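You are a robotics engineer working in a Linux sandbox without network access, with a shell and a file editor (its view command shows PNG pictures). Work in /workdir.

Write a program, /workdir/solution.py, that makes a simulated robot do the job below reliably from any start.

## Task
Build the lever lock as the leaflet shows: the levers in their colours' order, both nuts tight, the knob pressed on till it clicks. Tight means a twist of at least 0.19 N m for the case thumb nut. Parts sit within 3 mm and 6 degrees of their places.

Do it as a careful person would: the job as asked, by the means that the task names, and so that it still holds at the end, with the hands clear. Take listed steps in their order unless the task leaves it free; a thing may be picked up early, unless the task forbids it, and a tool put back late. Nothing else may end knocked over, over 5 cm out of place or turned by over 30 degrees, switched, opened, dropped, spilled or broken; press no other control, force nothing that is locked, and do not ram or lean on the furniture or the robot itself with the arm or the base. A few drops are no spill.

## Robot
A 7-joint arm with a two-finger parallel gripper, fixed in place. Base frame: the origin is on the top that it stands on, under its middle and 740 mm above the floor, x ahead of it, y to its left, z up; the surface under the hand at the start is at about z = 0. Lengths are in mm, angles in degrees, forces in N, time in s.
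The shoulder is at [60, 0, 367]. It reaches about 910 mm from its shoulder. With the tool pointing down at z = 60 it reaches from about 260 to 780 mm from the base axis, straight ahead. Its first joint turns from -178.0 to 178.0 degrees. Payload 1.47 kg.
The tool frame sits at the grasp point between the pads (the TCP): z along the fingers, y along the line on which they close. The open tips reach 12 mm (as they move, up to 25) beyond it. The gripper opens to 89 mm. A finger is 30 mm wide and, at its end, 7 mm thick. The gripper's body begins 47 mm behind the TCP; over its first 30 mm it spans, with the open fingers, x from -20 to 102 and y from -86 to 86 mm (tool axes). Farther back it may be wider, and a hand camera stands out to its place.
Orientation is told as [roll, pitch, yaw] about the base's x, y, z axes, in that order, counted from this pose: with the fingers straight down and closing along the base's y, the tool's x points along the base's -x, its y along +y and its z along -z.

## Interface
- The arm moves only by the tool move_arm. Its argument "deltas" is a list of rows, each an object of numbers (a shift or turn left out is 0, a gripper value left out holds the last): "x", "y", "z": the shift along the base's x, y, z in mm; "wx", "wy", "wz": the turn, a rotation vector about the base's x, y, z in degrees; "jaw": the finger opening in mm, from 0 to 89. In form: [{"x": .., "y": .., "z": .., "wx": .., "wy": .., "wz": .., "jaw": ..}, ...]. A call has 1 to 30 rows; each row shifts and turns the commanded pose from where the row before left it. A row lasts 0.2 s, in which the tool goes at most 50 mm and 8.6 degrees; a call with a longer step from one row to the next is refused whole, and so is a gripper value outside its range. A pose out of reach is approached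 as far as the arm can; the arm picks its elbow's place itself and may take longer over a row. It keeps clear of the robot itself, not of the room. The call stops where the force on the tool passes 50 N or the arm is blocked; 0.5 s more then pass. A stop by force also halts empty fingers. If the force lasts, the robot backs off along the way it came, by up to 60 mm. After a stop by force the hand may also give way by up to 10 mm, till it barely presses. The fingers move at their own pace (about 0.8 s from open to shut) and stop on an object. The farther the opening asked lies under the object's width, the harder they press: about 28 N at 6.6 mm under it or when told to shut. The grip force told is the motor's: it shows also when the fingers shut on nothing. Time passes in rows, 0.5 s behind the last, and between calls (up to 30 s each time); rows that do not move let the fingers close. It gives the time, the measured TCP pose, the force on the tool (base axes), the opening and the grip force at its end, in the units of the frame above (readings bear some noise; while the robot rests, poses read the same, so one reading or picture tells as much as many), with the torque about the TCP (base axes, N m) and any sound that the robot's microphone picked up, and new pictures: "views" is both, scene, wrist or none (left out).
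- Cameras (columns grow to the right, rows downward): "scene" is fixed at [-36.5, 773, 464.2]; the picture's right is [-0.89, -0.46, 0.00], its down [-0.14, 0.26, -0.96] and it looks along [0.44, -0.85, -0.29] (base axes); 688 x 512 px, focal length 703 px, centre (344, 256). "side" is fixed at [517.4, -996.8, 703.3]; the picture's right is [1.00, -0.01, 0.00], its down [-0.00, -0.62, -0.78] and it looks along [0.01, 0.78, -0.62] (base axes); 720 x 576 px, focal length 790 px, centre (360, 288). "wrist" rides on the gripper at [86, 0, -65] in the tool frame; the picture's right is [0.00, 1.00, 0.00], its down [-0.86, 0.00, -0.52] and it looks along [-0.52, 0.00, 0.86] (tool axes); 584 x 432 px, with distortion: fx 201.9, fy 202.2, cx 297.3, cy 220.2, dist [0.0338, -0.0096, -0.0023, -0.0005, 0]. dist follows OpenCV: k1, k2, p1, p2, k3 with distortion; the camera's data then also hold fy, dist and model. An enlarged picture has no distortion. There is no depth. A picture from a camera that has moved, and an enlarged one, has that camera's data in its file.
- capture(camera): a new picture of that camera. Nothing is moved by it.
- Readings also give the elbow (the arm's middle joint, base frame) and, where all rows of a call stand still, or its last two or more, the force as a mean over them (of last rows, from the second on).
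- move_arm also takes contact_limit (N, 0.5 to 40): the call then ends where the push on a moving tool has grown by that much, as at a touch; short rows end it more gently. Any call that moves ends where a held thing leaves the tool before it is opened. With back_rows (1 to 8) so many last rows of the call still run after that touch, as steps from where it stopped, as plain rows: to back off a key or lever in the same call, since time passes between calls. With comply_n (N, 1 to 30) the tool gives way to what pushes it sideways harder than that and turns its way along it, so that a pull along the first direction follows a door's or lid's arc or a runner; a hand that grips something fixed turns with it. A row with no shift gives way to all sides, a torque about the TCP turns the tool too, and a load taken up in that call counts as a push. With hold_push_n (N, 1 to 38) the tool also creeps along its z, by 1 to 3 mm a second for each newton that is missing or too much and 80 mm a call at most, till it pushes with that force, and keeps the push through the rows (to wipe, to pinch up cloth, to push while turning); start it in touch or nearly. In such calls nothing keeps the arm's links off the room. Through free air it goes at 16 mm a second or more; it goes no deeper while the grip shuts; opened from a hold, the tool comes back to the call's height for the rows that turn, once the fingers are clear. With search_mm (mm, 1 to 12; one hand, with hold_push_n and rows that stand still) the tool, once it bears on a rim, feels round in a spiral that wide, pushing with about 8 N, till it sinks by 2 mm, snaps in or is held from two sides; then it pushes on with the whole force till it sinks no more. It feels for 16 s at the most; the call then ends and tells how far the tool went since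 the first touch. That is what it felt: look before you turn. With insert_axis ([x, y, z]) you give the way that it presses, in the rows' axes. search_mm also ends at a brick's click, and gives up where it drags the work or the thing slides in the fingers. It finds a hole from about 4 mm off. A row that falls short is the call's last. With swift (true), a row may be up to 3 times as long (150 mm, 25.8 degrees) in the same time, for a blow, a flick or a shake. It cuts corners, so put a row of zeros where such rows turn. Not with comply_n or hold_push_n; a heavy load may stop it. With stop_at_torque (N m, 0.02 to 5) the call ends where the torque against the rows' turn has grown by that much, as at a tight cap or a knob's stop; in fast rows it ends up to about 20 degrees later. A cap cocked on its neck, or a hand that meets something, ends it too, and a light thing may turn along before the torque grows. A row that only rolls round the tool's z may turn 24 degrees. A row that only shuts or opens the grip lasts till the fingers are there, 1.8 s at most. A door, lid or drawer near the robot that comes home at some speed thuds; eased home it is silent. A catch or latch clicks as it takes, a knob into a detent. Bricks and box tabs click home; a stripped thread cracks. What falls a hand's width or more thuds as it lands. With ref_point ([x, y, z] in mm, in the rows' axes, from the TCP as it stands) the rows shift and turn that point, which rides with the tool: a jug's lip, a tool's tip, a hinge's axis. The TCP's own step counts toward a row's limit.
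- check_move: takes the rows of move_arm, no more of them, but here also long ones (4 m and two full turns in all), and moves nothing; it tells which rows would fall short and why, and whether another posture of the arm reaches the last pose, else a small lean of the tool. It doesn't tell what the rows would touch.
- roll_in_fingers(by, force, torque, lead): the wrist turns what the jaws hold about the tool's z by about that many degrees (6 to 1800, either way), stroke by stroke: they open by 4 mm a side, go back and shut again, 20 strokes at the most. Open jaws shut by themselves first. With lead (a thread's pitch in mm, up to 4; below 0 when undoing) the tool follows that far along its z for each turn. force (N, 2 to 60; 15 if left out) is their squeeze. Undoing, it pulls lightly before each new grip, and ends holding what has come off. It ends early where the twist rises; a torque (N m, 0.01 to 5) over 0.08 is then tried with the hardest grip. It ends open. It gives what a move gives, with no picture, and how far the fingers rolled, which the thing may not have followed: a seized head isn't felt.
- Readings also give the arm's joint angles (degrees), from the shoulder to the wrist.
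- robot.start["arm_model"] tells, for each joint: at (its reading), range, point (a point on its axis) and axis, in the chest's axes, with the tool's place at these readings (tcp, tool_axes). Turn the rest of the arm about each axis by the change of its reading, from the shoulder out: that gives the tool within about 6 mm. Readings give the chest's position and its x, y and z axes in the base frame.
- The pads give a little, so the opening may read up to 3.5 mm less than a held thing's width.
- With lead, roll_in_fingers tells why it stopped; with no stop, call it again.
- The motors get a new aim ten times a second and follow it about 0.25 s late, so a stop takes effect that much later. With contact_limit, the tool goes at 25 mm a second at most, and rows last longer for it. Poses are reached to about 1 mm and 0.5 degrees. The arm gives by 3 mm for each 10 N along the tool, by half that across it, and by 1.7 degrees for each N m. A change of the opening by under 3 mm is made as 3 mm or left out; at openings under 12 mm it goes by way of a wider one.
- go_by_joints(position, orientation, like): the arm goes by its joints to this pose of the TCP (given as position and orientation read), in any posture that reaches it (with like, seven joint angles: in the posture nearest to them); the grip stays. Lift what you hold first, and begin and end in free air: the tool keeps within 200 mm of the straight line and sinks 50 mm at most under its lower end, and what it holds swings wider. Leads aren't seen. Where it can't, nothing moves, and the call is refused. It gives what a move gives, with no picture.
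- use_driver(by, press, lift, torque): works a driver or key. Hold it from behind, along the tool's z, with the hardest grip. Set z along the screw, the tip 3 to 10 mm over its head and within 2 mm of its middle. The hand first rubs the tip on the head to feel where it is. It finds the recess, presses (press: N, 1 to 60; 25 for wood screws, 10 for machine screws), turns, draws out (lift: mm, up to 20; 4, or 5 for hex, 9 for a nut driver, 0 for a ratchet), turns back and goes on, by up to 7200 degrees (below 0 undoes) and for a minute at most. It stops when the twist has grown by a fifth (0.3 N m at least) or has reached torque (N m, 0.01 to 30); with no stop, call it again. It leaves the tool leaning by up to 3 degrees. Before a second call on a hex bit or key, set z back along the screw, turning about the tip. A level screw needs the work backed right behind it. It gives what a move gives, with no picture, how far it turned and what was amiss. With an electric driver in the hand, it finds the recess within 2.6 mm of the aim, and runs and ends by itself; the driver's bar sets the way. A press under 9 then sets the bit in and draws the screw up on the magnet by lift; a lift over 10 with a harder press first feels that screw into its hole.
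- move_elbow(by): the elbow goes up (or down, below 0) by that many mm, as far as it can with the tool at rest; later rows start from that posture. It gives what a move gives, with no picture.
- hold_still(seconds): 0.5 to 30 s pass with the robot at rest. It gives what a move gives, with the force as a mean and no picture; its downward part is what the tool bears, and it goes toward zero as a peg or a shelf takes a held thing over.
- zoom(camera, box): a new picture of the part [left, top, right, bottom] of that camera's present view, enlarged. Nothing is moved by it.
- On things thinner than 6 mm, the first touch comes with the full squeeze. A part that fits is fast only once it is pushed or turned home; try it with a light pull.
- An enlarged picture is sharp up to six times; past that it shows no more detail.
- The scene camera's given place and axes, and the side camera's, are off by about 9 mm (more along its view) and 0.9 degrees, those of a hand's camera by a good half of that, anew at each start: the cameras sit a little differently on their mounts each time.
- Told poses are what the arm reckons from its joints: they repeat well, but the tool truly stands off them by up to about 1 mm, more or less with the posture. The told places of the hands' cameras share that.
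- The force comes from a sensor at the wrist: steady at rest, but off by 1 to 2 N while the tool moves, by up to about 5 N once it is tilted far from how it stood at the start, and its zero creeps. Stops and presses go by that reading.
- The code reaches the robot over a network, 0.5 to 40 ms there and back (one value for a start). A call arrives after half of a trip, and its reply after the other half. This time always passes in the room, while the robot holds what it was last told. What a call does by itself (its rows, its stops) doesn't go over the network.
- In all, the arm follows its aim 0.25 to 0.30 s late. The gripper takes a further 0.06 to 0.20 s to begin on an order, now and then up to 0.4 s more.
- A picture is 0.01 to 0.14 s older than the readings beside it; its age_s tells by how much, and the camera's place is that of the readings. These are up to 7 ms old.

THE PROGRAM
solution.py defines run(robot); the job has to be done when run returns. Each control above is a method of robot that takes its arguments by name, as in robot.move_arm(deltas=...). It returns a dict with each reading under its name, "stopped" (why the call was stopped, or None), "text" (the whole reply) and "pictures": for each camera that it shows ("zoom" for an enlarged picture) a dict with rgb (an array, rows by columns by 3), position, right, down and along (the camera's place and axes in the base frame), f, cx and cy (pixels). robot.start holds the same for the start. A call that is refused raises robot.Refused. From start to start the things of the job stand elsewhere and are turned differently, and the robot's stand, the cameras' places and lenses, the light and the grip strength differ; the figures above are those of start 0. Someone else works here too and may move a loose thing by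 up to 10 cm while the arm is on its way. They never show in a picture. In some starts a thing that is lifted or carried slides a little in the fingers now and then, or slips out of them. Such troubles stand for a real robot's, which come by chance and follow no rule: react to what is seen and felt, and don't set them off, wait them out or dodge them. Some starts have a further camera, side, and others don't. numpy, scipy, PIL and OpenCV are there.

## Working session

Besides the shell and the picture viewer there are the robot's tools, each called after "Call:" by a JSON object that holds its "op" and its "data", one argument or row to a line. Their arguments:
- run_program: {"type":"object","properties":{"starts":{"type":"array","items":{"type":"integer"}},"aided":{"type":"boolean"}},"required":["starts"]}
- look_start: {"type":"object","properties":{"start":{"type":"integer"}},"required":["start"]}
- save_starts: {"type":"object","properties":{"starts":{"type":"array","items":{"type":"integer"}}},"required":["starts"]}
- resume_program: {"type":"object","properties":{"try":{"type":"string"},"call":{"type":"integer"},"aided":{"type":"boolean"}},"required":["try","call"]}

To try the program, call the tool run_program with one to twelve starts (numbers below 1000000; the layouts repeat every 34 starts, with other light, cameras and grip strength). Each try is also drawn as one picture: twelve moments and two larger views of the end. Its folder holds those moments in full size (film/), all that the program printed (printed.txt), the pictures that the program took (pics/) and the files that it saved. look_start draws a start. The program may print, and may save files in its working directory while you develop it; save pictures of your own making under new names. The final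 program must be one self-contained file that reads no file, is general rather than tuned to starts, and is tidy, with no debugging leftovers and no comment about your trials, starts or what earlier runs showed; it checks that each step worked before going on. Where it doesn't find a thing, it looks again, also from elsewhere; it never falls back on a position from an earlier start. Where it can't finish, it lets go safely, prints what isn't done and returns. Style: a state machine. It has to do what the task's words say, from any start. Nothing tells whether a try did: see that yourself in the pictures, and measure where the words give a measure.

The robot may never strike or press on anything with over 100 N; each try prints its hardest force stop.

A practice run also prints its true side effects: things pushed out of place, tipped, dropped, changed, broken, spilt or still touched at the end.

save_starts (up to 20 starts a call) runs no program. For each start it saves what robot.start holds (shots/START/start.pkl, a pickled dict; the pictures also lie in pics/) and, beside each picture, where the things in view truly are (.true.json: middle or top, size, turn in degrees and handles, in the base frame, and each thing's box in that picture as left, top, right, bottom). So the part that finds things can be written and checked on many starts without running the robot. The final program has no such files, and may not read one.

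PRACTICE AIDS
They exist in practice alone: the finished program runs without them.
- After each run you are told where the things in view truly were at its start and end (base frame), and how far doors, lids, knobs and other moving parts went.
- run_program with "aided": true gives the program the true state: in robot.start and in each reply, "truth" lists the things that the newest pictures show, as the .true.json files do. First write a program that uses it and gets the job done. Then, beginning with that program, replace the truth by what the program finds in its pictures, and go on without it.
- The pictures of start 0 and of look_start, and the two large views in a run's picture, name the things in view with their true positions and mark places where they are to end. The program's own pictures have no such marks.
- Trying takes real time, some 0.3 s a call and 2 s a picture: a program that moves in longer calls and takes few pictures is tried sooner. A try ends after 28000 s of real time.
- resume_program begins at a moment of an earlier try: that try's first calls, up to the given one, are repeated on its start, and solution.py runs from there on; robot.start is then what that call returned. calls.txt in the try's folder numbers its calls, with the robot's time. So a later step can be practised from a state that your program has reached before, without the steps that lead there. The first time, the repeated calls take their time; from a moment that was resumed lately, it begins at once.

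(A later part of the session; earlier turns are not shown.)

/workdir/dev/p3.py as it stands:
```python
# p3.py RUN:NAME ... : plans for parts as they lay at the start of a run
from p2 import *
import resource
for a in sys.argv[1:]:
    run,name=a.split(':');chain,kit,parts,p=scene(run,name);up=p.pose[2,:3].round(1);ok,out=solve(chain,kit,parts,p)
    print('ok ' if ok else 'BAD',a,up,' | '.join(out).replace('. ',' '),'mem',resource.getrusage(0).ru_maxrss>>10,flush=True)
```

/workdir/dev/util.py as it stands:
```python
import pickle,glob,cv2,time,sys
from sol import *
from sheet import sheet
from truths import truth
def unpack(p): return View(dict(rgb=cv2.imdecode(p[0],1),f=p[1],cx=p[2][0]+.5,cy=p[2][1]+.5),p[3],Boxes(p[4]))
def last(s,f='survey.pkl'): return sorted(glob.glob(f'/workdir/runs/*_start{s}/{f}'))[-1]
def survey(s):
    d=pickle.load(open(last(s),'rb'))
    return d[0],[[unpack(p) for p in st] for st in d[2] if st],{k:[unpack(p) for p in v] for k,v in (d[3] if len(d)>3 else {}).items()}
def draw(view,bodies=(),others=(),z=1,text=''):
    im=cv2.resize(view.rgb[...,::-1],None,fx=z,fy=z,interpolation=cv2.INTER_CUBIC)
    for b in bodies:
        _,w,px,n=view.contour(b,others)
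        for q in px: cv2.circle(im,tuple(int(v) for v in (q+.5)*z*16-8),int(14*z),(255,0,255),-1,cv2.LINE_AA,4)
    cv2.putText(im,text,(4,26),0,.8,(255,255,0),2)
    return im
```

```bash
cd /workdir && cat src/j_job.py
```

```text
# ------------------------------------------------------------------------------------------------ the job

TRIES = 12                  # how often one part may be begun
SURVEY = ((-180, 10), (-160, -200), (0, -210), (0, 10), (160, 20), (160, -200), (320, -190), (380, -80), (300, 20))
WORK_PLACE = (((-320, -340), (450, 165)), ((-420, -420), (520, 175)))     # searched at first, and later on
NUT_WIDTH = NUT.handles[0].width
SNUG, TIGHT = 0.09, 0.19    # twists in N m: of a nut that has come down on the cover, and of a tight one
PUSHES = (8, 14, 20, 26, 32, 38, 38)    # in N, on the knob
STROKES = 26                # the half turns that a nut may take
SEARCH = [radius * np.array([np.cos(2.4 * n), np.sin(2.4 * n)]) for n, radius in enumerate(0.32 * np.arange(22) ** 0.5)]
FAILURES = 20               # how many steps may fail in all


class Job(Worker):
    """The state machine: each state does one step, checks it and returns the next state."""

    def __init__(self, robot):
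        super().__init__(robot)
        self.plan = self.planner = None
        self.surveys = self.tries = self.failures = self.strokes = 0
        self.snug = False       # whether the nut in work has come down on the cover
        self.idle_twist = 0.0   # what the wrist reads with the fingers free

    def start(self):
        """Draws the hand in, away from whatever may stand around, and turns it to the middle of its range."""
        arm = self.arm
        at = polar(arm.aim)
        at[3] += 360 * round((arm.reading["joint angles"][6] - at[3]) / 360)
        inside = np.r_[np.clip(at[0], -70, 10), 370, 300, at[3], 0, 0]
        way = np.vstack([np.linspace(at, inside, 4), np.linspace(inside, inside * (1, 1, 1, 0, 0, 0), 5)])
        arm.move(*(from_polar(*at) for at in way))
        arm.raise_elbow()
        return self.find_case

    def find_case(self):
        arm = self.arm
        for azimuth in (-10, -40, 20):
            way = np.linspace(polar(arm.aim), (azimuth, 360, 300, 0, 0, -25), 4)
            arm.move(*(from_polar(*at) for at in way), jaw=WIDE_OPEN, rest=2)
            spots = [apply(shift(SHOULDER[0]) @ turn(z=azimuth), spot) for spot in lattice((350, 560), (-280, 0, 280), (0,))]
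            views = [arm.zoom(spot, 130) for spot in spots]
            relief = Relief([views], (250, -450), (750, 450), np.eye(4))
            for pose, in relief.search(CASE, UP, (MAT_TOP,), 3):
                fit = refine(Body(CASE, pose), views, spread=(5, 5, 10, 1, 1, 4), reach=5, slack=0.4)
                if fit.score > 0.3 and fit.seen > 300:
                    self.kit = arm.chain.kit = fit.pose
                    return self.calibrate
        raise Failure("the lock case was not found")

    def calibrate(self):
        """Looks at the case from many sides to learn where it stands and how the camera sits on the hand."""
        eyes, cases, miss = [], [], np.inf
        for roll, lean in ((0, 0), (45, 18), (135, 0), (90, -16), (-45, 18), (-135, 0), (-90, 18), (0, -16)):
            point = apply(self.kit, (10, 0, 45))
            if self.face(point, (210,), lambda at, sight: abs(at[3] - roll) + 2 * abs(at[5] + lean)) is None:
                continue
            view = self.arm.zoom(apply(self.kit, lattice((-70, 100), (-55, 55), (50,))), 2)
            fit = max((refine(Body(CASE, self.kit), [view], spread=(6, 6, 6, 1, 1, 1), reach=reach, most=2000)
                       for reach in (2, 5, 12)), key=lambda fit: fit.score)
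            if fit.score > 0.3:
                eyes.append(view.pose @ inverse(self.arm.mount))
                cases.append(eyes[-1] @ inverse(view.pose) @ fit.pose)
                self.arm.mount, self.kit, miss = calibrated(eyes, cases)
        if len(eyes) < 4 or miss > 0.5:
            self.kit, self.arm.mount = None, np.eye(4)
            raise Failure("the views of the case do not agree")
        return self.survey

    def survey(self):
        """Looks over the whole work place, each time from other spots, and finds all the loose parts."""
        again = min(self.surveys, 1)
        aside = apply(turn(z=140 * self.surveys), (45 * again, 0, 0))
        stations = [self.overview(apply(self.kit, aside + (x, y, 0)), 100) for x, y in SURVEY]
        loose = [part for part in self.parts if not part.done and (part is not self.part or part.pose is None)]
        self.surveys += 1
        self.identify(loose, stations, WORK_PLACE[again], again)
        return self.next_part

    def seek(self):
        """Looks for the part around the place where it was lost; it may lie there in any way."""
        point = np.r_[self.part.lost_at[:2], 20]
        stations = [self.overview(point, 55, apply(turn(z=angle + 50 * self.tries), (70, 0, 0)))
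                    for angle in (0, 120, 240)]
        place = undo(self.kit, point)[:2]
        self.identify([self.part], stations, (place - 110, place + 110), 2)
        return self.survey if self.part.pose is None else self.next_part

    def identify(self, parts, stations, area, rigour):
        """Takes the best sightings that do not get in each other's way; looks closer at the doubtful ones."""
        stations, doubts = [views for views in stations if views], Counter()
        fixed = self.bodies()[:2] + [part.body for part in self.parts if part not in parts and part.pose is not None]
        sightings = sight_parts(parts, stations, fixed, self.kit, area, rigour) if stations else []
        for part in parts:
            part.lose()
        for kind, fit in sightings:
            part = next((part for part in parts if part.kind is kind and part.pose is None), None)
            if part is None or any(Body(kind.shape, fit.pose).overlap(other) > 0.06 for other in self.bodies()):
                continue
            if fit.score < SURE and doubts[kind] < 4:
                doubts[kind] += 1
                fit, _ = self.examine(kind, fit.pose, self.bodies())
                part.pose = fit.pose if fit.score > self.credible else None
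            elif fit.score >= SURE:
                part.pose = fit.pose
        sort_levers([part for part in parts if part.kind is LEVER], stations)

    @property
    def credible(self):
        """The score from which a close look is believed; it sinks as the search goes on."""
        return LIKELY - 0.015 * max(self.tries - 2, 0)

    def next_part(self):
        part = next((part for part in self.parts if not part.done), None)
        if part is None:
            return self.finish
        if part is not self.part:
            self.part, self.tries = part, 0
        self.tries += 1
        if self.tries > TRIES or self.failures >= FAILURES:
            return self.finish
        return self.inspect if part.pose is not None else self.survey if part.lost_at is None else self.seek

    def inspect(self):
        """Looks closely at the part in work."""
        part, near_seat = self.part, self.part.near_seat(self.kit)
        fit, views = self.examine(part.kind, part.pose, self.bodies(part), near_seat)
        mistaken = part.kind is LEVER and colour_of(fit.pose, views) not in part.name
        if mistaken or fit.score < (LIKELY if near_seat else self.credible):
            part.lose()
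            return self.seek
        part.pose = fit.pose
        if norm(part.body.middle - self.kit[:3, 3]) < 130:
            self.check_kit(part.body.middle)
        if part.sits(self.kit):
            return self.seated
        if part.fast:
            raise Failure(f"the {part.name} is fast but does not sit as it should")
        self.planner = Planner(self.arm.chain, self.kit, self.bodies(part), part)
        return self.choose_grip

    def choose_grip(self):
        self.plan = self.planner.plan()
        if self.plan is None or len(self.part.refused) > 15:
            self.part.refused = ()
            raise Failure(f"no grip was found for the {self.part.name}")
        if self.plan.seating and self.part.kind is NUT:
            spin = polar(self.plan.target @ self.plan.grip)[3] - polar(self.on_nut())[3]
            self.plan = self.plan._replace(target=self.plan.target @ turn(z=spin))
        return self.approach

    def approach(self):
        """Goes over the part and looks whether it still lies as it did."""
        arm, part, plan = self.arm, self.part, self.plan
        grip, end = part.pose @ plan.grip, plan.target @ plan.grip
        terrain, laden = self.overall(part), self.outline(plan.width, inverse(plan.grip))
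        hover = over(withdrawn(grip, 25), terrain, self.outline(plan.opening))
        onward = [withdrawn(grip, 25), grip, *route(grip, over(end, terrain, laden), terrain, laden), end]
        if not self.travel(hover, onward, plan.opening):
            part.refused += (grip,)
            return self.choose_grip
        view = arm.zoom(part.body.hull, 6)
        fit = refine(part.body, [view], self.bodies(part), (0.7, 0.7, 0.3, 0.3, 0.3, 1.5), reach=2)
        if fit.score < 0.7 * LIKELY:
            return self.next_part
        part.pose = fit.pose
        return self.pick

    def pick(self):
        """Shuts the fingers on the part; a flat one is taken with their tips down on the table."""
        arm, part, plan = self.arm, self.part, self.plan
        grip = part.pose @ plan.grip
        flat = part.body.hull[:, 2].max() - apply(grip, hand_points(round(plan.width)))[:, 2].min() < 4
        if self.grope(withdrawn(grip, 25), 4, 5) and not self.grope(raised(grip, -2.5 * flat), 3, 2.5) and not flat:
            arm.move(withdrawn(arm.aim, 0.7))
        if norm(grip[:3, 3] - arm.tool[:3, 3]) > 2.5 + flat:
            part.refused += (grip,)
            raise Failure(f"the fingers met something on their way to the {part.name}")
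        arm.grip(0)
        if not -plan.give < arm.opening - plan.width < 2:
            raise Failure(f"the fingers did not close on the {part.name}")
        self.held, self.held_width = inverse(arm.tool) @ part.pose, arm.opening
        return self.lift

    def lift(self):
        rise = self.planner.around.lifts([self.arm.aim], self.outline())[0, -3]
        if not self.grope(raised(self.arm.aim, np.clip(rise, 0, 60) + 12), 25, 5):
            self.held = None
            raise Failure(f"the {self.part.name} is stuck")
        self.check_hold()
        return self.carry

    def bring(self):
        """Takes the part over the place where it is to go, if the arm can."""
        goal = self.plan.target @ inverse(self.held)
        return self.travel(over(goal, self.overall(), self.outline()), [goal])

    def carry(self):
        if not self.bring():
            raise Failure(f"the {self.part.name} cannot be brought to its place")
        return self.insert if self.plan.seating else self.set_down

    def set_down(self):
        self.check_hold()
        target = self.plan.target @ inverse(self.held)
        if self.grope(raised(target, 8), 4, 5):
            self.grope(raised(target, -2))
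        return self.release

    def insert(self):
        """Lowers the part into its seat; where it is held up, tries again a little aside."""
        arm, part, target = self.arm, self.part, self.plan.target
        seat, terrain = inverse(self.kit) @ target, Terrain(self.kit, self.bodies(part), target[:3, 3])
        hand, offsets = hand_points(round(self.plan.width + RELEASE_SPARE)), list(SEARCH)
        self.check_hold()
        arm.clicked = False
        for _ in SEARCH:
            goal, aside = target @ inverse(self.held), offsets.pop(0)
            entry = max(terrain.lifts([goal], self.outline())[0, -4], 0) + 2.5
            if arm.aim[2, 3] < goal[2, 3] + entry:
                self.grope(raised(arm.aim, goal[2, 3] + entry - arm.aim[2, 3]), 15, 4)
            self.grope(raised(goal, entry), 4, 5)
            if not self.check_hold():
                raise Failure(f"the {part.name} cannot be made out in the fingers")
            falls = terrain.lifts([target @ inverse(self.held)], hand)[0, :3] + 0.8
            slid = norm(step_between(self.held, inverse(self.plan.grip), part.kind.shape.middle)) > 5
            if slid and falls[0] > part.kind.drop + 2:
                raise Failure(f"the {part.name} has slid too far in the fingers")
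            fall = np.clip(falls[falls < part.kind.drop + 2].max(initial=falls[0]), -1, part.kind.drop)
            goal = self.check_kit(target[:3, 3]) @ shift(*aside) @ seat @ inverse(self.held)
            arm.settle(raised(goal, entry))
            free = arm.force
            self.grope(raised(goal, fall), 2.5)
            if arm.tool[2, 3] - goal[2, 3] < max(fall, 0) + 1.8 + part.kind.proud:
                return self.start_thread if part.kind is NUT else self.release
            nudge = ((arm.force - free) @ self.kit[:3, :3])[:2]
            if norm(nudge) > 0.5 and norm(aside) < 1.6:
                offsets.insert(0, aside + 0.55 * unit(nudge))
        raise Failure(f"the {part.name} does not go into its seat")

    def release(self):
        arm, part = self.arm, self.part
        part.pose, self.held = arm.tool @ self.held, None
        self.let_go(self.plan.width)
        if self.plan.seating:
            return self.verify
        part.pose, part.releases = at_rest(part.body), (*part.releases, part.pose[2, :3])
        return self.next_part

    def open_fingers(self, width, spare):
        """Opens the fingers beyond a part's width, as far as there is room."""
        arm = self.arm
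        terrain = Terrain(self.kit, self.bodies(self.part), arm.tool[:3, 3], 150)
        openings = [min(round(width + more), WIDE_OPEN) for more in np.linspace(spare, RELEASE_SPARE, 6)]
        roomy = [opening for opening in openings if terrain.room([arm.tool], hand_points(opening), -1.5)[0] >= 1]
        arm.grip(max((roomy + openings[-1:])[0], 12))

    def let_go(self, width):
        self.open_fingers(width, 12)
        self.grope(withdrawn(self.arm.aim, 25), 8, 5)
        self.arm.move(raised(self.arm.aim, 25), rest=2)

    def verify(self):
        """Looks whether the part sits in its seat."""
        part = self.part
        seated = Body(part.kind.shape, part.kind.nearest(self.kit @ part.seat, part.pose))
        fit = fit_in_seat(seated, [self.arm.zoom(seated.hull, 10)], self.bodies(part))
        part.pose = fit.pose
        return self.seated if fit.score > LIKELY and part.sits(self.kit) else self.next_part

    def seated(self):
        part = self.part
        if part.kind.proud and not part.fast:
            return self.reach_nut if part.kind is NUT else self.press
        part.done = True
        return self.next_part

    def on_nut(self, turned=0.0, height=0.0):
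        """The tool's pose at a nut's stud, so far into a half turn whose ends are clear of the cover's boss."""
        azimuth, radius, seat = polar(self.kit @ self.part.seat @ DOWN)[:3]
        roll = np.clip((azimuth - heading(self.kit[:3, 0])) % 180 - 180, -150, -30)
        return from_polar(azimuth, radius, seat + 4.5 + tip_reach(NUT_WIDTH) + height, roll + turned)

    def start_thread(self):
        """Gives the nut half a turn about its own axis under a light push, so that the thread takes."""
        arm, axis = self.arm, (self.arm.tool @ self.held)[:3, 3]
        arm.move(*(nudged(arm.aim, np.r_[np.zeros(5), -angle], axis) for angle in span(30, 180, 30)), hold_push_n=3)
        arm.aim = arm.tool
        self.part.pose, self.held, self.strokes, self.snug = arm.tool @ self.held, None, 0, False
        return self.regrip

    def reach_nut(self):
        if not self.travel(self.on_nut(0, 30), [self.on_nut(), self.on_nut(90), self.on_nut(180)], NUT_WIDTH + 7):
            raise Failure(f"the {self.part.name} is out of reach")
        self.strokes, self.snug = 0, False
        return self.regrip

    def regrip(self):
        """Opens the fingers, turns them back above the cover's boss and takes the nut anew."""
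        arm = self.arm
        self.strokes += 1
        if self.strokes > STROKES:
            raise Failure(f"the {self.part.name} does not get tight")
        self.open_fingers(NUT_WIDTH, 7)
        turned = wrapped(polar(arm.aim)[3] - polar(self.on_nut(90))[3]) + 90
        arm.move(self.on_nut(turned, 10), rest=0)
        arm.roll(-turned, jaw=NUT_WIDTH + 7)
        if not self.grope(self.on_nut(), 4, 5):
            raise Failure(f"the fingers met something on their way to the {self.part.name}")
        self.idle_twist = arm.twist
        arm.grip(0)
        if not -4 < arm.opening - NUT_WIDTH < 1.5:
            raise Failure(f"the fingers did not close on the {self.part.name}")
        return self.tighten if self.snug else self.screw

    def screw(self):
        """Runs the nut down by half a turn, or till it is snug."""
        self.snug = not self.arm.roll(180, stop_at_torque=SNUG)
        return self.regrip

    def tighten(self):
        """Turns the nut as hard as the grip allows, then feels in small steps whether that is tight."""
        arm, twists = self.arm, []
        arm.roll(35, swing=4, rest=0)
        for _ in range(25):
            arm.roll(2, rest=0)
            twists.append(arm.twist - self.idle_twist)
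            if twists[-1] > TIGHT + max(0.08 - 0.004 * len(twists), 0.02):
                self.part.fast = True
                self.let_go(NUT_WIDTH)
                return self.verify
        self.snug = max(twists) > SNUG
        return self.regrip

    def press(self):
        """Presses on the knob with the shut fingers, harder and harder, till it clicks."""
        arm, knob = self.arm, self.part
        top = rigid(place=apply(knob.pose, 2 * knob.kind.shape.middle)) @ DOWN
        azimuth, radius, height = polar(top)[:3]
        touch = from_polar(azimuth, radius, height + tip_reach(0), np.clip(polar(arm.aim)[3], -90, 90))
        if not self.travel(raised(touch, 20), [touch], 0):
            raise Failure("the knob is out of reach")
        if self.grope(raised(touch, -4)):
            raise Failure("the fingers did not meet the knob")
        for push in PUSHES:
            drift = (touch - arm.tool)[:2, 3]
            arm.move(shift(*drift) @ arm.aim, stride=1, rest=8, hold_push_n=push)
            if arm.clicked:
                break
        arm.move(raised(arm.aim, 50), stride=8, rest=2)
        arm.aim = arm.tool
        knob.fast = arm.clicked
        return self.verify if knob.fast else self.next_part

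    def recover(self):
        """Frees the hand after a step that failed, and has a new look around."""
        arm, part = self.arm, self.part
        if self.kit is None:
            return self.start
        if self.holding():
            return self.park
        if self.held is not None:
            part.pose, self.held = arm.tool @ self.held, None
            return self.trace_fall
        if arm.reading["gripper_force"] > 5:
            self.open_fingers(arm.opening, 8)
        self.rise()
        return self.survey

    def trace_fall(self):
        """A part that has been dropped may have fallen into its seat; else it is sought."""
        part = self.part
        self.rise()
        if not part.near_seat(self.kit):
            part.lose()
            return self.seek
        part.pose = part.kind.nearest(self.kit @ part.seat, part.pose)
        return self.next_part

    def park(self):
        """Takes a part that will not go where it should to a free spot, to grip it anew."""
        self.rise()
        for target in self.planner.parkings(self.arm.tool @ self.held, inverse(self.held)):
            self.plan = self.plan._replace(target=target, seating=False)
            if self.bring():
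                return self.set_down
        self.put_down()
        return self.seek

    def put_down(self):
        """Lowers what the fingers hold till it touches, and lets it go."""
        arm, part = self.arm, self.part
        arm.move(raised(arm.aim, -150), stride=4, contact_limit=3)
        part.pose, self.held = arm.tool @ self.held, None
        self.let_go(self.held_width)
        part.lose()

    def finish(self):
        """Puts down what the fingers still hold, right where they are, and takes the hand clear."""
        arm = self.arm
        if self.holding():
            self.put_down()
        arm.move(raised(arm.aim, np.clip(260 - arm.aim[2, 3], 0, 100)))
        return self.report

    def report(self):
        missing = [part.name for part in self.parts if not part.done]
        print("Not done: " + ", ".join(missing) if missing else "The lock is built.")

    def after(self, failure):
        """The state that follows on a failure."""
        print(f"Trouble: {failure}")
        self.failures += 1
        beyond = self.failures - FAILURES
        return self.recover if beyond <= 0 else self.finish if beyond == 1 else self.report


def run(robot):
    job = Job(robot)
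    state = job.start
    while state:
        try:
            state = state()
        except (Failure, robot.Refused) as failure:
            state = job.after(failure)
```

```bash
cd /workdir && cat src/c_models.py && cat dev/t_log.py && cat dev/off.py
```

```text
# ----------------------------------------------------------------------------------------------- the kit
# The kit's frame has its origin on the table under the middle of the case. The bolts point along its x.

MAT_TOP, BASE_TOP, FLOOR, WALL_TOP, STUD_TOP = 11.0, 29.0, 33.0, 61.0, 75.0
MAT = (-302, 336, -153, 144)
LEAFLET_FOOT, LEAFLET_LEAN = 176, 24
SHELF_FRONT, SHELF_BOTTOM = 170, 668        # the shelf on the wall behind the leaflet
PIVOT, SPINDLE_AXIS, KEY_AXIS, STUDS = (-20, -24), (-42, 34), (14, 4), ((52, 5), (-58, -30))
ON_EDGE = turn(x=90)


def keyhole(x, y, radius, slot, end):
    angle = np.degrees(np.arcsin(slot / radius))
    return arc(x, y, radius, angle - 180, 180 - angle) + [(end, y + slot), (end, y - slot)]


def case_shape():
    x, y = 71.5, 54.5
    walls = [(75, -38), (x, -38), (x, -y), (-x, -y), (-x, y), (x, y), (x, 45), (75, 45),
             (75, 58), (-75, 58), (-75, -58), (75, -58)]
    post = [(0, FLOOR), (5, FLOOR), (5, WALL_TOP), (3, WALL_TOP), (3, STUD_TOP - 2), (2, STUD_TOP), (0, STUD_TOP)]
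    guides = ((-12.7, 25.8), (-12.7, 42.2), (-49.3, 14), (-34.7, 14))
    return Shape(Prism(walls, FLOOR, WALL_TOP), block(x, 75, -10, 23, FLOOR, WALL_TOP),
                 block(-75, 75, -58, 58, BASE_TOP, FLOOR, 0.3), block(-87, 119, -68.5, 68.5, MAT_TOP, BASE_TOP, 0.2),
                 tube(*SPINDLE_AXIS, 10.5, 12.85, FLOOR, 37.8), tube(*KEY_AXIS, 9.6, 11.9, FLOOR, 36.8),
                 block(4.4, 8.9, 2.65, 5.35, FLOOR, 36.8), pin(*PIVOT, 3, FLOOR, 60.6, 1.5, 2.6),
                 *(pin(*at, 2.5, FLOOR, 45.1, 1.3, 2) for at in guides), *(Lathe(post, *at) for at in STUDS),
                 *(pin(100, side, 3, BASE_TOP, 59, 1.5, 3) for side in (-30, 30)))


def holders_shape():
    """The wooden strips and blocks that are fixed to the mat."""
    strips = [block(x - 3, x + 3, y - 10, y + 10, MAT_TOP, 19) for x in (-261, -221) for y in span(-121, 111, 58)]
    strips += [block(-164, -134, y - 3, y + 3, MAT_TOP, 18) for y in (-105, -29.5)]
    strips += [block(x - 3, x + 3, 25, 115, MAT_TOP, 19) for x in (193, 283)]
    blocks = [Prism(rectangle(34, 58, -132, -108), MAT_TOP, 31, [rectangle(41.4, 50.6, -124.6, -115.4)]),
              Prism(rectangle(89, 123, -132, -108), MAT_TOP, 31, [keyhole(111, -120, 4.3, 2.3, 96)])]
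    return Shape(*strips, *blocks, cell=1.0)


def dead_bolt_shape():
    return Shape(Prism(rectangle(-62, 24, -13, 13), 0, 4, [rectangle(-51.6, -36.1, -3.6, 3.6, 1.5)]),
                 block(24, 62, -13, 13, 0, 18), pin(-4, 0, 2.5, 4, 26, 1.3, 2.5))


def lever_shape():
    outline = arc(0, 0, 10, 100, 260) + [(20, -14)] + arc(56, -10, 4, 270, 360) + arc(56, 10, 4, 0, 90) + [(20, 14)]
    return Shape(Prism(outline, 0, 3, [arc(0, 0, 3.55), rectangle(28, 34.5, -7, 7), rectangle(40.8, 47.4, -7, 7)]))


def follower_shape():
    return Shape(Prism(arc(0, 0, 10), 0, 27, [rectangle(-4.46, 4.46, -4.46, 4.46)]),
                 block(-3.9, 3.9, -26, -9.2, 4.3, 10.8))


def curtain_shape():
    outer, inner = np.degrees(np.arcsin([2.3 / 9, 2.3 / 4.3]))
    return Shape(Prism(arc(0, 0, 9, outer - 180, 180 - outer) + arc(0, 0, 4.3, 180 - inner, inner - 180), 0, 24))


def latch_shape():
    head = [(23.2, 0), (55, 0), (55, 3.6), (44, 18), (23.2, 18)]
    return Shape(block(-55, -49, -12, 12, 0, 10), block(-49, 23.2, -5, 5, 0, 10), Prism(head, -10, 10, frame=ON_EDGE))


def keep_shape():
    outline = [(15, -58), (15, 58), (-15, 58), (-15, 48), (1.2, 48), (1.2, -41), (-15, -41), (-15, -58)]
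    return Shape(Prism(outline, 0, 32, [arc(8, side, 3.5) for side in (-30, 30)]), block(-15, 1.2, -41, 48, 27, 32))


def cover_shape():
    slot = keyhole(*KEY_AXIS, 4.3, 2.3, -1)
    holes = [arc(*at, 3.5) for at in STUDS] + [arc(*SPINDLE_AXIS, 6.5)]
    return Shape(Prism(rectangle(-10, 26, -8, 16, 10), 4, 15, [slot]),
                 clear=[Prism(rectangle(-75, 75, -58, 58), 0, 4, holes, trust=0.4)])


def nut_shape():
    return Shape(Lathe([(3.7, 0), (7.4, 0), (7.4, 3), (11.6, 3), (12.3, 3.8), (12.3, 12.2), (11.6, 13), (3.7, 13),
                        (3.4, 12.5), (3.4, 0.5)]))


def spindle_shape():
    return Shape(block(-3.9, 3.9, -3.9, 3.9, 0, 35), pin(0, 0, 5.7, 35, 59, 4.5, 3))


def knob_shape():
    under = [(23 * np.cos(a) ** 0.81, 32 - 12.6 * np.sin(a) ** 0.52) for a in np.radians(np.arange(60, 0, -7.5))]
    dome = [(23 * np.cos(a) ** 0.56, 32 + 12 * np.sin(a) ** 0.85) for a in np.radians(np.arange(0, 90, 7.5))]
    return Shape(Lathe([(6.2, 0), (14, 0), (14, 2), (9, 5), (9, 18), *under, *dome, (0, 44), (0, 24), (6.2, 24)]))


def key_shape():
    return Shape(pin(0, 0, 3.55, 0, 57, 3.55, 0.01), Prism(arc(0, 70, 14), -3, 3, [arc(0, 70, 6.5)], frame=ON_EDGE),
                 block(-13.5, -3, -1.5, 1.5, 5, 19, 0))


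CASE, HOLDERS, BARE_MAT = case_shape(), holders_shape(), Shape(block(*MAT, 0, MAT_TOP), cell=4.0)


@dataclass(eq=False)
class Handle:
    """Two opposite faces for the fingers, which close along the y of one of the frames."""
    width: float
    across: tuple               # the faces' extent along the frame's x
    up: tuple                   # and along its z
    frames: tuple = (np.eye(4),)
    depths: tuple = ()          # heights to try for the pads' lowest corner, where even steps will not do


@dataclass(eq=False)
class Kind:
    """What is known of a sort of part before it is seen."""
    shape: Shape
    mass: float                 # in g
    handles: tuple
    rests: tuple                # the directions, in the part's frame, that may point up as it lies around
    homes: tuple = ()           # its poses in the kit's holders
    twins: tuple = (np.eye(4),)     # the turns that change nothing
    likes: tuple = ()           # the turns that change little in its looks
    drop: float = 0.0           # how far above its seat it may be let go
    proud: float = 0.0          # how far above its seat it comes to rest until it is screwed or pressed home

    def nearest(self, pose, other):
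        """Of the poses that are the same as this one, the one that is turned least from another."""
        return min((pose @ twin for twin in self.twins), key=lambda same: norm(step_between(same, other)[3:]))


def leaning(*turns):
    return tuple(turn(*by)[2, :3] for by in turns)


def spins(step, end=360):
    return tuple(turn(z=angle) for angle in range(0, end, step))


def about(height, *turns):
    return tuple(shift(z=height) @ by @ shift(z=-height) for by in turns)


ROUND, FLIP, ACROSS = spins(15, 180), turn(x=180), turn(z=90)
UP, OVER, SIDES = (EZ,), (-EZ,), (EY, -EY)
DEAD_BOLT = Kind(dead_bolt_shape(), 210,
                 (Handle(26, (-60, 60), (0, 4), depths=(-2, 0.7)), Handle(26, (24, 62), (0, 18)),
                  Handle(18, (24, 62), (-13, 13), (shift(z=9) @ ON_EDGE,))),
                 UP + SIDES + leaning((0, 6), (0, -6), (0, 173)), (shift(-149, -83, 18) @ ACROSS,), drop=7)
LEVER = Kind(lever_shape(), 35, (Handle(28, (42, 57), (0, 3), depths=(-7, -5, -3, -1.5, 0.5)),), UP,
             tuple(shift(-276, y, 19) for y in span(-121, 111, 58)), drop=7)
FOLLOWER = Kind(follower_shape(), 65, (Handle(20, (0, 0), (0, 27), ROUND),),
                UP + OVER + (-EY, unit((1, 0.25, 0)), unit((-1, 0.25, 0))), likes=about(13.5, turn(y=180)), drop=1)
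CURTAIN = Kind(curtain_shape(), 36, (Handle(18, (0, 0), (0, 24), ROUND),), UP + SIDES + (EX, -EX),
               twins=about(12, np.eye(4), FLIP), likes=spins(24)[1:], drop=1)
LATCH = Kind(latch_shape(), 150,
             (Handle(10, (-49, 23), (0, 10), depths=(0.7, 2, 4)), Handle(20, (24, 47), (0, 18)),
              Handle(18, (24, 44), (-10, 10), (shift(z=9) @ ON_EDGE,))),
             UP + SIDES + leaning((0, 186)), drop=6)
KEEP = Kind(keep_shape(), 400,
            (Handle(30, (-56, 56), (27, 32), (ACROSS,)), Handle(13.8, (-22, 22), (0, 26), (shift(8.1) @ ACROSS,)),
             Handle(32, (-22, 22), (1.2, 15), (shift(z=16) @ turn(y=90) @ ACROSS,)),
             Handle(5, (-22, 22), (-15, 0), (shift(z=29.5) @ turn(y=90) @ ACROSS,))),
            UP + OVER + (EX, -EX) + leaning((11, 0), (-11, 0), (0, 18), (0, -18)),
            likes=about(16, *(turn(y=y) @ turn(z=z) for y in (0, 90, 180, 270) for z in (0, 180)))[1:], drop=14)
COVER = Kind(cover_shape(), 120, (Handle(24, (0, 16), (4, 15), (shift(y=4),), (4.8, 6)),), UP, (shift(238, 70, 19),))
NUT = Kind(nut_shape(), 48, (Handle(24.6, (0, 0), (4, 12), ROUND),),
           UP + OVER + leaning((30, 0), (50, 0), (90, 0), (150, 0)), twins=spins(30),
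           likes=about(8, FLIP) + about(6.5, FLIP), proud=6.5)
SPINDLE = Kind(spindle_shape(), 36, (Handle(11.4, (0, 0), (37, 56), ROUND),), (EX,), (shift(46, -120, 11),),
               twins=spins(90), likes=spins(22, 88)[1:])
KNOB = Kind(knob_shape(), 330, (Handle(46, (0, 0), (29, 33), ROUND),), UP + OVER + leaning((71, 0)), twins=spins(30),
            proud=2)
KEY = Kind(key_shape(), 45, (Handle(6, (-11, 11), (59, 81)), Handle(28, (-3, 3), (68, 72), (ACROSS,))), SIDES,
           (shift(111, -120, 11),))
PAINTS = {"red": (0.64, 0.19, 0.17), "yellow": (0.48, 0.39, 0.13), "green": (0.21, 0.53, 0.26),
          "blue": (0.18, 0.28, 0.54), "white": (0.36, 0.33, 0.31)}      # the levers from the bottom up


@dataclass(eq=False)
class Part:
    name: str
    kind: Kind
    seat: np.ndarray            # in the kit's frame
    pose: np.ndarray = None     # where it was last known to be
    lost_at: np.ndarray = None  # the place around which to look for it while its pose is unknown
    refused: tuple = ()         # tool poses that did not serve to pick it
    releases: tuple = ()        # the ways up in which it has been put down
    fast: bool = False          # screwed or pressed home
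    done: bool = False

    @property
    def body(self):
        return Body(self.kind.shape, self.pose)

    def lose(self):
        if self.pose is not None:
            self.lost_at, self.pose = self.body.middle, None

    def near_seat(self, kit):
        return norm((self.body.middle - apply(kit @ self.seat, self.kind.shape.middle))[:2]) < 10

    def sits(self, kit):
        """Whether it is in its seat or, if it has yet to be made fast, on its way there."""
        kind = self.kind
        step = step_between(kind.nearest(kit @ self.seat, self.pose), self.pose, kind.shape.middle)
        if kind.proud:
            return norm(step[:2]) < 2.5 and -2 < step[2] < 2 + (not self.fast) * kind.proud and norm(step[3:5]) < 5
        return norm(step[:2]) < 1.6 and abs(step[2]) < 1.2 and norm(step[3:5]) < 3 and abs(step[5]) < 4.5


def parts_list():
    """The parts in the leaflet's order."""
    levers = [Part(f"{colour} lever", LEVER, shift(*PIVOT, FLOOR + 4 + 3 * i)) for i, colour in enumerate(PAINTS)]
    nuts = [Part(f"{which} nut", NUT, shift(*at, WALL_TOP + 5)) for which, at in zip(("first", "second"), STUDS)]
    return [Part("dead bolt", DEAD_BOLT, shift(27.6, PIVOT[1], FLOOR)), *levers,
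            Part("follower", FOLLOWER, shift(*SPINDLE_AXIS, FLOOR)), Part("curtain", CURTAIN, shift(*KEY_AXIS, FLOOR)),
            Part("latch bolt", LATCH, shift(33, SPINDLE_AXIS[1], FLOOR)), Part("keep", KEEP, shift(92, 0, BASE_TOP)),
            Part("cover", COVER, shift(z=WALL_TOP)), *nuts, Part("spindle", SPINDLE, shift(*SPINDLE_AXIS, FLOOR)),
            Part("knob", KNOB, shift(*SPINDLE_AXIS, FLOOR + 35)), Part("key", KEY, shift(*KEY_AXIS, FLOOR))]
# ---- development tail: logs states and calls, saves overlays and resumable states
import pickle,time,traceback,os
STOP=globals().get('STOP');RESUME=globals().get('RESUME');LOG=open('log.txt','w');CALLS=[0];JOB=[None]
def log(*a): print(*a,file=LOG,flush=True)
def r1(v,n=1): return str(np.round(np.asarray(v,float),n).tolist()).replace(', ',' ')
def pack(v): return (cv2.imencode('.jpg',v.rgb,[1,97])[1],v.f,v.centre,v.pose,v.screens.items)
class Spy:
    def __init__(s,r):
        s.r=r;s.start=r.start;s.Refused=r.Refused
        if RESUME:
            now=r.hold_still(seconds=.5);_,s.state,d=min(RESUME,key=lambda x:abs(x[0]+1.5-now['time_s']));d=pickle.loads(d);d['pictures']['wrist']['rgb']=np.zeros(d['pictures']['wrist']['rgb'],np.uint8);s.start={**now,**d}
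        pickle.dump({k:s.start[k] if k!='pictures' else dict(wrist=s.start[k]['wrist']) for k in('arm_model','pictures','chest position')},open('start.pkl','wb'))
    def __getattr__(s,n):
        def call(**k):
            CALLS[0]+=1;o=getattr(s.r,n)(**k)
            if n=='check_move':
                if 'every row is in reach' not in o['text']: log('    #%d CHECK'%CALLS[0],o['text'][:200])
            elif n!='zoom':
                j=JOB[0];d=k.get('deltas',[]);tot=[sum(r.get(a,0) for r in d) for a in 'xyz']
                p=undo(j.kit,o['position']) if j.kit is not None else o['position']
                log('    #%d t%.0f %s n%d d%s %s-> %s F%s M%s w%.1f'%(CALLS[0],o['time_s'],n[:6],len(d),r1(tot),''.join('%s=%s '%(a[:7],b) for a,b in k.items() if a not in('deltas','position','orientation','like')),r1(p),r1(o['ft_force']),r1(o['wrist_torque'],2),o['width'])+(' j'+r1(o['joint angles'],0).replace('.0','') if len(d)>5 or not d else ''),(o['stopped'] or '').replace('the force on the tool changed by as much as was asked','TOUCH'),*['%s:%s'%(a,b) for a,b in o.items() if a not in s.start and a not in('stopped','text','pictures','truth') and 'mean' not in a and 'joints allow' not in a])
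                for l in o['text'].split('\n'):
                    if any(w in l.lower() for w in('sound','heard','click','thud','crack','leant')): log('      SOUND',l[:150])
                if o['stopped'] and not os.path.exists('stop.txt'): open('stop.txt','w').write(o['text'])
            return o
        return call
FITS=[]
_mv=Arm.move
def mv(s,*p,**k):
    o=_mv(s,*p,**k);j=JOB[0]
    if o and p and j.kit is not None: log('      miss',r1((s.tool-p[-1])[:3,3]@j.kit[:3,:3]))
    return o
Arm.move=mv
def spy_fit(name):
    f=globals()[name]
    def g(*a,**k):
        o=f(*a,**k);j=JOB[0]
        if name=='best_fit':
            if a[5]>.25: return o
            body,views,others=Body(a[0].shape,a[1][0]),a[2],a[3]
        else: body,views,others=a[0],a[1] if isinstance(a[1],list) else [a[1]],a[2]
        fr=a[3] if name=='fit_in_hand' else j.kit
        d=step_between(body.pose,o.pose,body.shape.middle);d=np.r_[d[:3]@fr[:3,:3],d[3:]@fr[:3,:3]]
        log('  F%d %s %s score %.2f seen %d moved %s at %s tilt %.1f'%(len(FITS),name,j.part and j.part.name,o.score,o.seen,r1(d),r1(apply(inverse(j.kit)@o.pose,body.shape.middle)),angle_between(o.pose[:3,2],EZ)))
        shapes=[CASE,HOLDERS]+[p.kind.shape for p in j.parts]
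        pickle.dump((name,shapes.index(body.shape),body.pose,o,[pack(v) for v in views],[(shapes.index(b.shape),b.pose) for b in others],fr,j.kit) if 0 else (name,shapes.index(body.shape),body.pose,tuple(o),[pack(v) for v in views],[(shapes.index(b.shape),b.pose) for b in others],fr,j.kit),open('F%d.pkl'%len(FITS),'wb'));FITS.append(1)
        return o
    globals()[name]=g
for n in('best_fit','fit_in_hand','fit_in_seat'): spy_fit(n)
_ck=Worker.check_kit
def ck(s,p):
    k=s.kit;o=_ck(s,p);log('  kit moved' if s.held is not None else '  kit seen',r1((apply(o,undo(k,p))-p)@k[:3,:3],2),'PUSHED' if s.kit is not k else '(none)' if o is k else '');return o
Worker.check_kit=ck
_sp=sight_parts
SV=[]
def sight_parts(parts,stations,fixed,kit,area,th):
    o=_sp(parts,stations,fixed,kit,area,th);shapes=[CASE,HOLDERS]+[p.kind.shape for p in JOB[0].parts];pickle.dump((kit,([p.name for p in parts],[(shapes.index(b.shape),b.pose) for b in fixed],area,th),[[pack(v) for v in s] for s in stations]),open('survey%d.pkl'%len(SV),'wb'));log('  V%d'%len(SV));SV.append(1)
    for k in dict.fromkeys(p.kind for p in parts): log('  sight',[p.name for p in parts if p.kind is k][0],' '.join('%.2f@%d,%d'%(f.score,*undo(kit,Body(k.shape,f.pose).middle)[:2]) for kk,f in o if kk is k)[:150])
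    return o
def run(robot):
    robot=Spy(robot);job=JOB[0]=Job(robot);state=job.start;states={};t0=time.time();trail=[]
    if RESUME:
        CALLS[0],job.kit,job.arm.mount,P,job.surveys=pickle.loads(robot.state);state=job.next_part;CALLS[0]+=1
        for p,(q,d) in zip(job.parts,P): p.pose,p.done,p.fast=q,d,d
        job.arm.chain.kit=job.kit
    while state:
        n=state.__name__
        if n=='next_part':
            states[CALLS[0]]=pickle.dumps((CALLS[0],job.kit,job.arm.mount,[(p.pose,p.done) for p in job.parts],job.surveys));pickle.dump(states,open('states.pkl','wb'))
            if STOP and any(p.done and p.name==STOP for p in job.parts): state=job.finish;continue
        log('==',n,job.part and job.part.name,'call',CALLS[0],'real %d'%(time.time()-t0),'mem',__import__('resource').getrusage(0).ru_maxrss//1024)
        if n=='approach':
            pl=job.plan;a,b=polar(job.part.pose@pl.grip),polar(pl.target@pl.grip)
            log('  plan %s cost %.1f w%d/%d tip %s pick r%d roll %d lean %d,%d  end r%d roll %d lean %d,%d tilt %d'%('seat' if pl.seating else 'TABLE',pl.cost,pl.width,pl.opening,r1(apply(pl.grip,(0,0,tip_reach(pl.width)))),*a[[1,3,4,5]],*b[[1,3,4,5]],angle_between(pl.target[:3,2],EZ)))
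        if n=='report':
            k=job.kit;print('kit',r1(k[:3,3]),round(heading(k[:3,0]),1)) if k is not None else 0
        try: state=state()
        except (Failure,robot.Refused) as f:
            log('!! FAILURE',f);state=job.after(f)
        except Exception: log(traceback.format_exc());print(traceback.format_exc()[-600:]);break
# offline state of a run: load(run, call)
from util import *
import glob
def load(run,call=None):
    d=glob.glob('/workdir/runs/%s'%run)[0];S=pickle.load(open(d+'/states.pkl','rb'));call=call or max(S)
    _,kit,mount,P,_=pickle.loads(S[call]);parts=parts_list()
    for p,(q,dn) in zip(parts,P): p.pose,p.done,p.fast=q,dn,dn
    chain=Chain(pickle.load(open(d+'/start.pkl','rb')));chain.kit=kit
    return chain,kit,parts
def others(kit,parts,p): return [Body(CASE,kit),Body(HOLDERS,kit)]+[o.body for o in parts if o is not p and o.pose is not None]
def show(pl,part):
    if not pl: return 'none'
    a,b=polar(part.pose@pl.grip),polar(pl.target@pl.grip);tip=apply(pl.grip,(0,0,tip_reach(pl.width)))
    return 'cost %.1f w%d/%d tip %s pick r%d roll %d lean %d,%d  end r%d roll %d lean %d,%d tilt %d'%(pl.cost,pl.width,pl.opening,tip.round(1),*a[[1,3,4,5]],*b[[1,3,4,5]],angle_between(pl.target[:3,2],EZ))
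```

```bash
cd /workdir/dev && sed -i '3s/.*/rng=np.random.default_rng(int(sys.argv[1]) if sys.argv[1:] and sys.argv[1].isdigit() else 0);RUNS=['"'"'021_start%d'"'"'%s for s in (2,6,8,10,13,14,22,28)]/' p2.py && nproc && (time python3 p3.py 025_start8:keep 025_start22:keep 025_start19:keep 025_start6:follower 025_start27:follower 024_start21:follower 025_start14:curtain 024_start13:knob 025_start10:second 025_start28:first 025_start22:yellow 025_start22:blue 025_start6:dead) 2>&1 | tail -40
```

```text
2
ok  025_start8:keep [-1.  0. -0.] T[-1  0  0.] c18.9 L0>0 j27 5s | T[-1  0  0.] c20.9 L0>0 j28 3s | T[0 1 0.] c21.9 L29>59 j84 3s | T[0 0 1.] c11.4 L30>59 j68 3s | seat c2.4 L0>0 j30 1s mem 233
ok  025_start22:keep [-1.  0.  0.] T[-1  0  0.] c19.0 L0>0 j26 3s | T[-1  0  0.] c20.9 L0>0 j27 3s | T[0  1  0.1] c21.1 L29>60 j35 3s | seat c6.7 L49>39 j22 4s mem 238
ok  025_start19:keep [-1.  0.  0.] T[ 0 -1  0.] c19.1 L30>60 j12 3s | seat c9.0 L29>59 j14 3s mem 240
ok  025_start6:follower [-1.   0.3 -0. ] T[-1   0.3 -0 ]* c19.6 L29>30 j16 2s | T[-0.4  0.1  0.9] c11.0 L30>37 j10 3s | seat c1.2 L0>0 j16 1s mem 240
ok  025_start27:follower [1.  0.2 0. ] T[ 1   0.3 -0.1] c17.5 L30>22 j10 3s | T[0.2 0.1 1 ] c10.0 L40>34 j75 3s | seat c1.0 L0>0 j25 1s mem 241
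ok  024_start21:follower [-1.   0.2  0. ] T[-1   0.3 -0 ] c17.5 L30>30 j16 3s | T[-0.1  0   1 ] c9.6 L50>32 j92 3s | seat c1.0 L0>0 j24 1s mem 242
ok  025_start14:curtain [-0.8 -0.6 -0. ] T[-0.9 -0.5  0 ] c13.8 L5>0 j27 3s | T[-0.2 -0.1 -1 ] c11.4 L11>65 j47 4s | seat c1.6 L0>0 j22 1s mem 246
ok  024_start13:knob [ 0.  -0.1 -1. ] T[-0.5  0.9  0 ] c15.4 L56>40 j14 6s | seat c4.9 L48>39 j46 0s mem 246
ok  025_start10:second [-0.  1. -0.] T[0  0.5 0.9] c9.9 L30>29 j23 3s | seat c1.0 L0>0 j23 1s mem 246
ok  025_start28:first [-0. -0. -1.] T[-0.7  0.7 -0.1] c20.2 L59>22 j28 5s | T[-0.5  0.5  0.7] c11.3 L10>34 j31 3s | seat c1.0 L0>0 j26 1s mem 247
ok  025_start22:yellow [-0. -0.  1.] seat c3.4 L20>19 j20 0s mem 247
ok  025_start22:blue [-0.  0.  1.] seat c4.2 L30>29 j28 0s ref2 mem 247
ok  025_start6:dead [-0.  0.  1.] seat c4.6 L10>10 j11 2s mem 247

real	1m23.587s
user	1m32.767s
sys	0m0.637s
```

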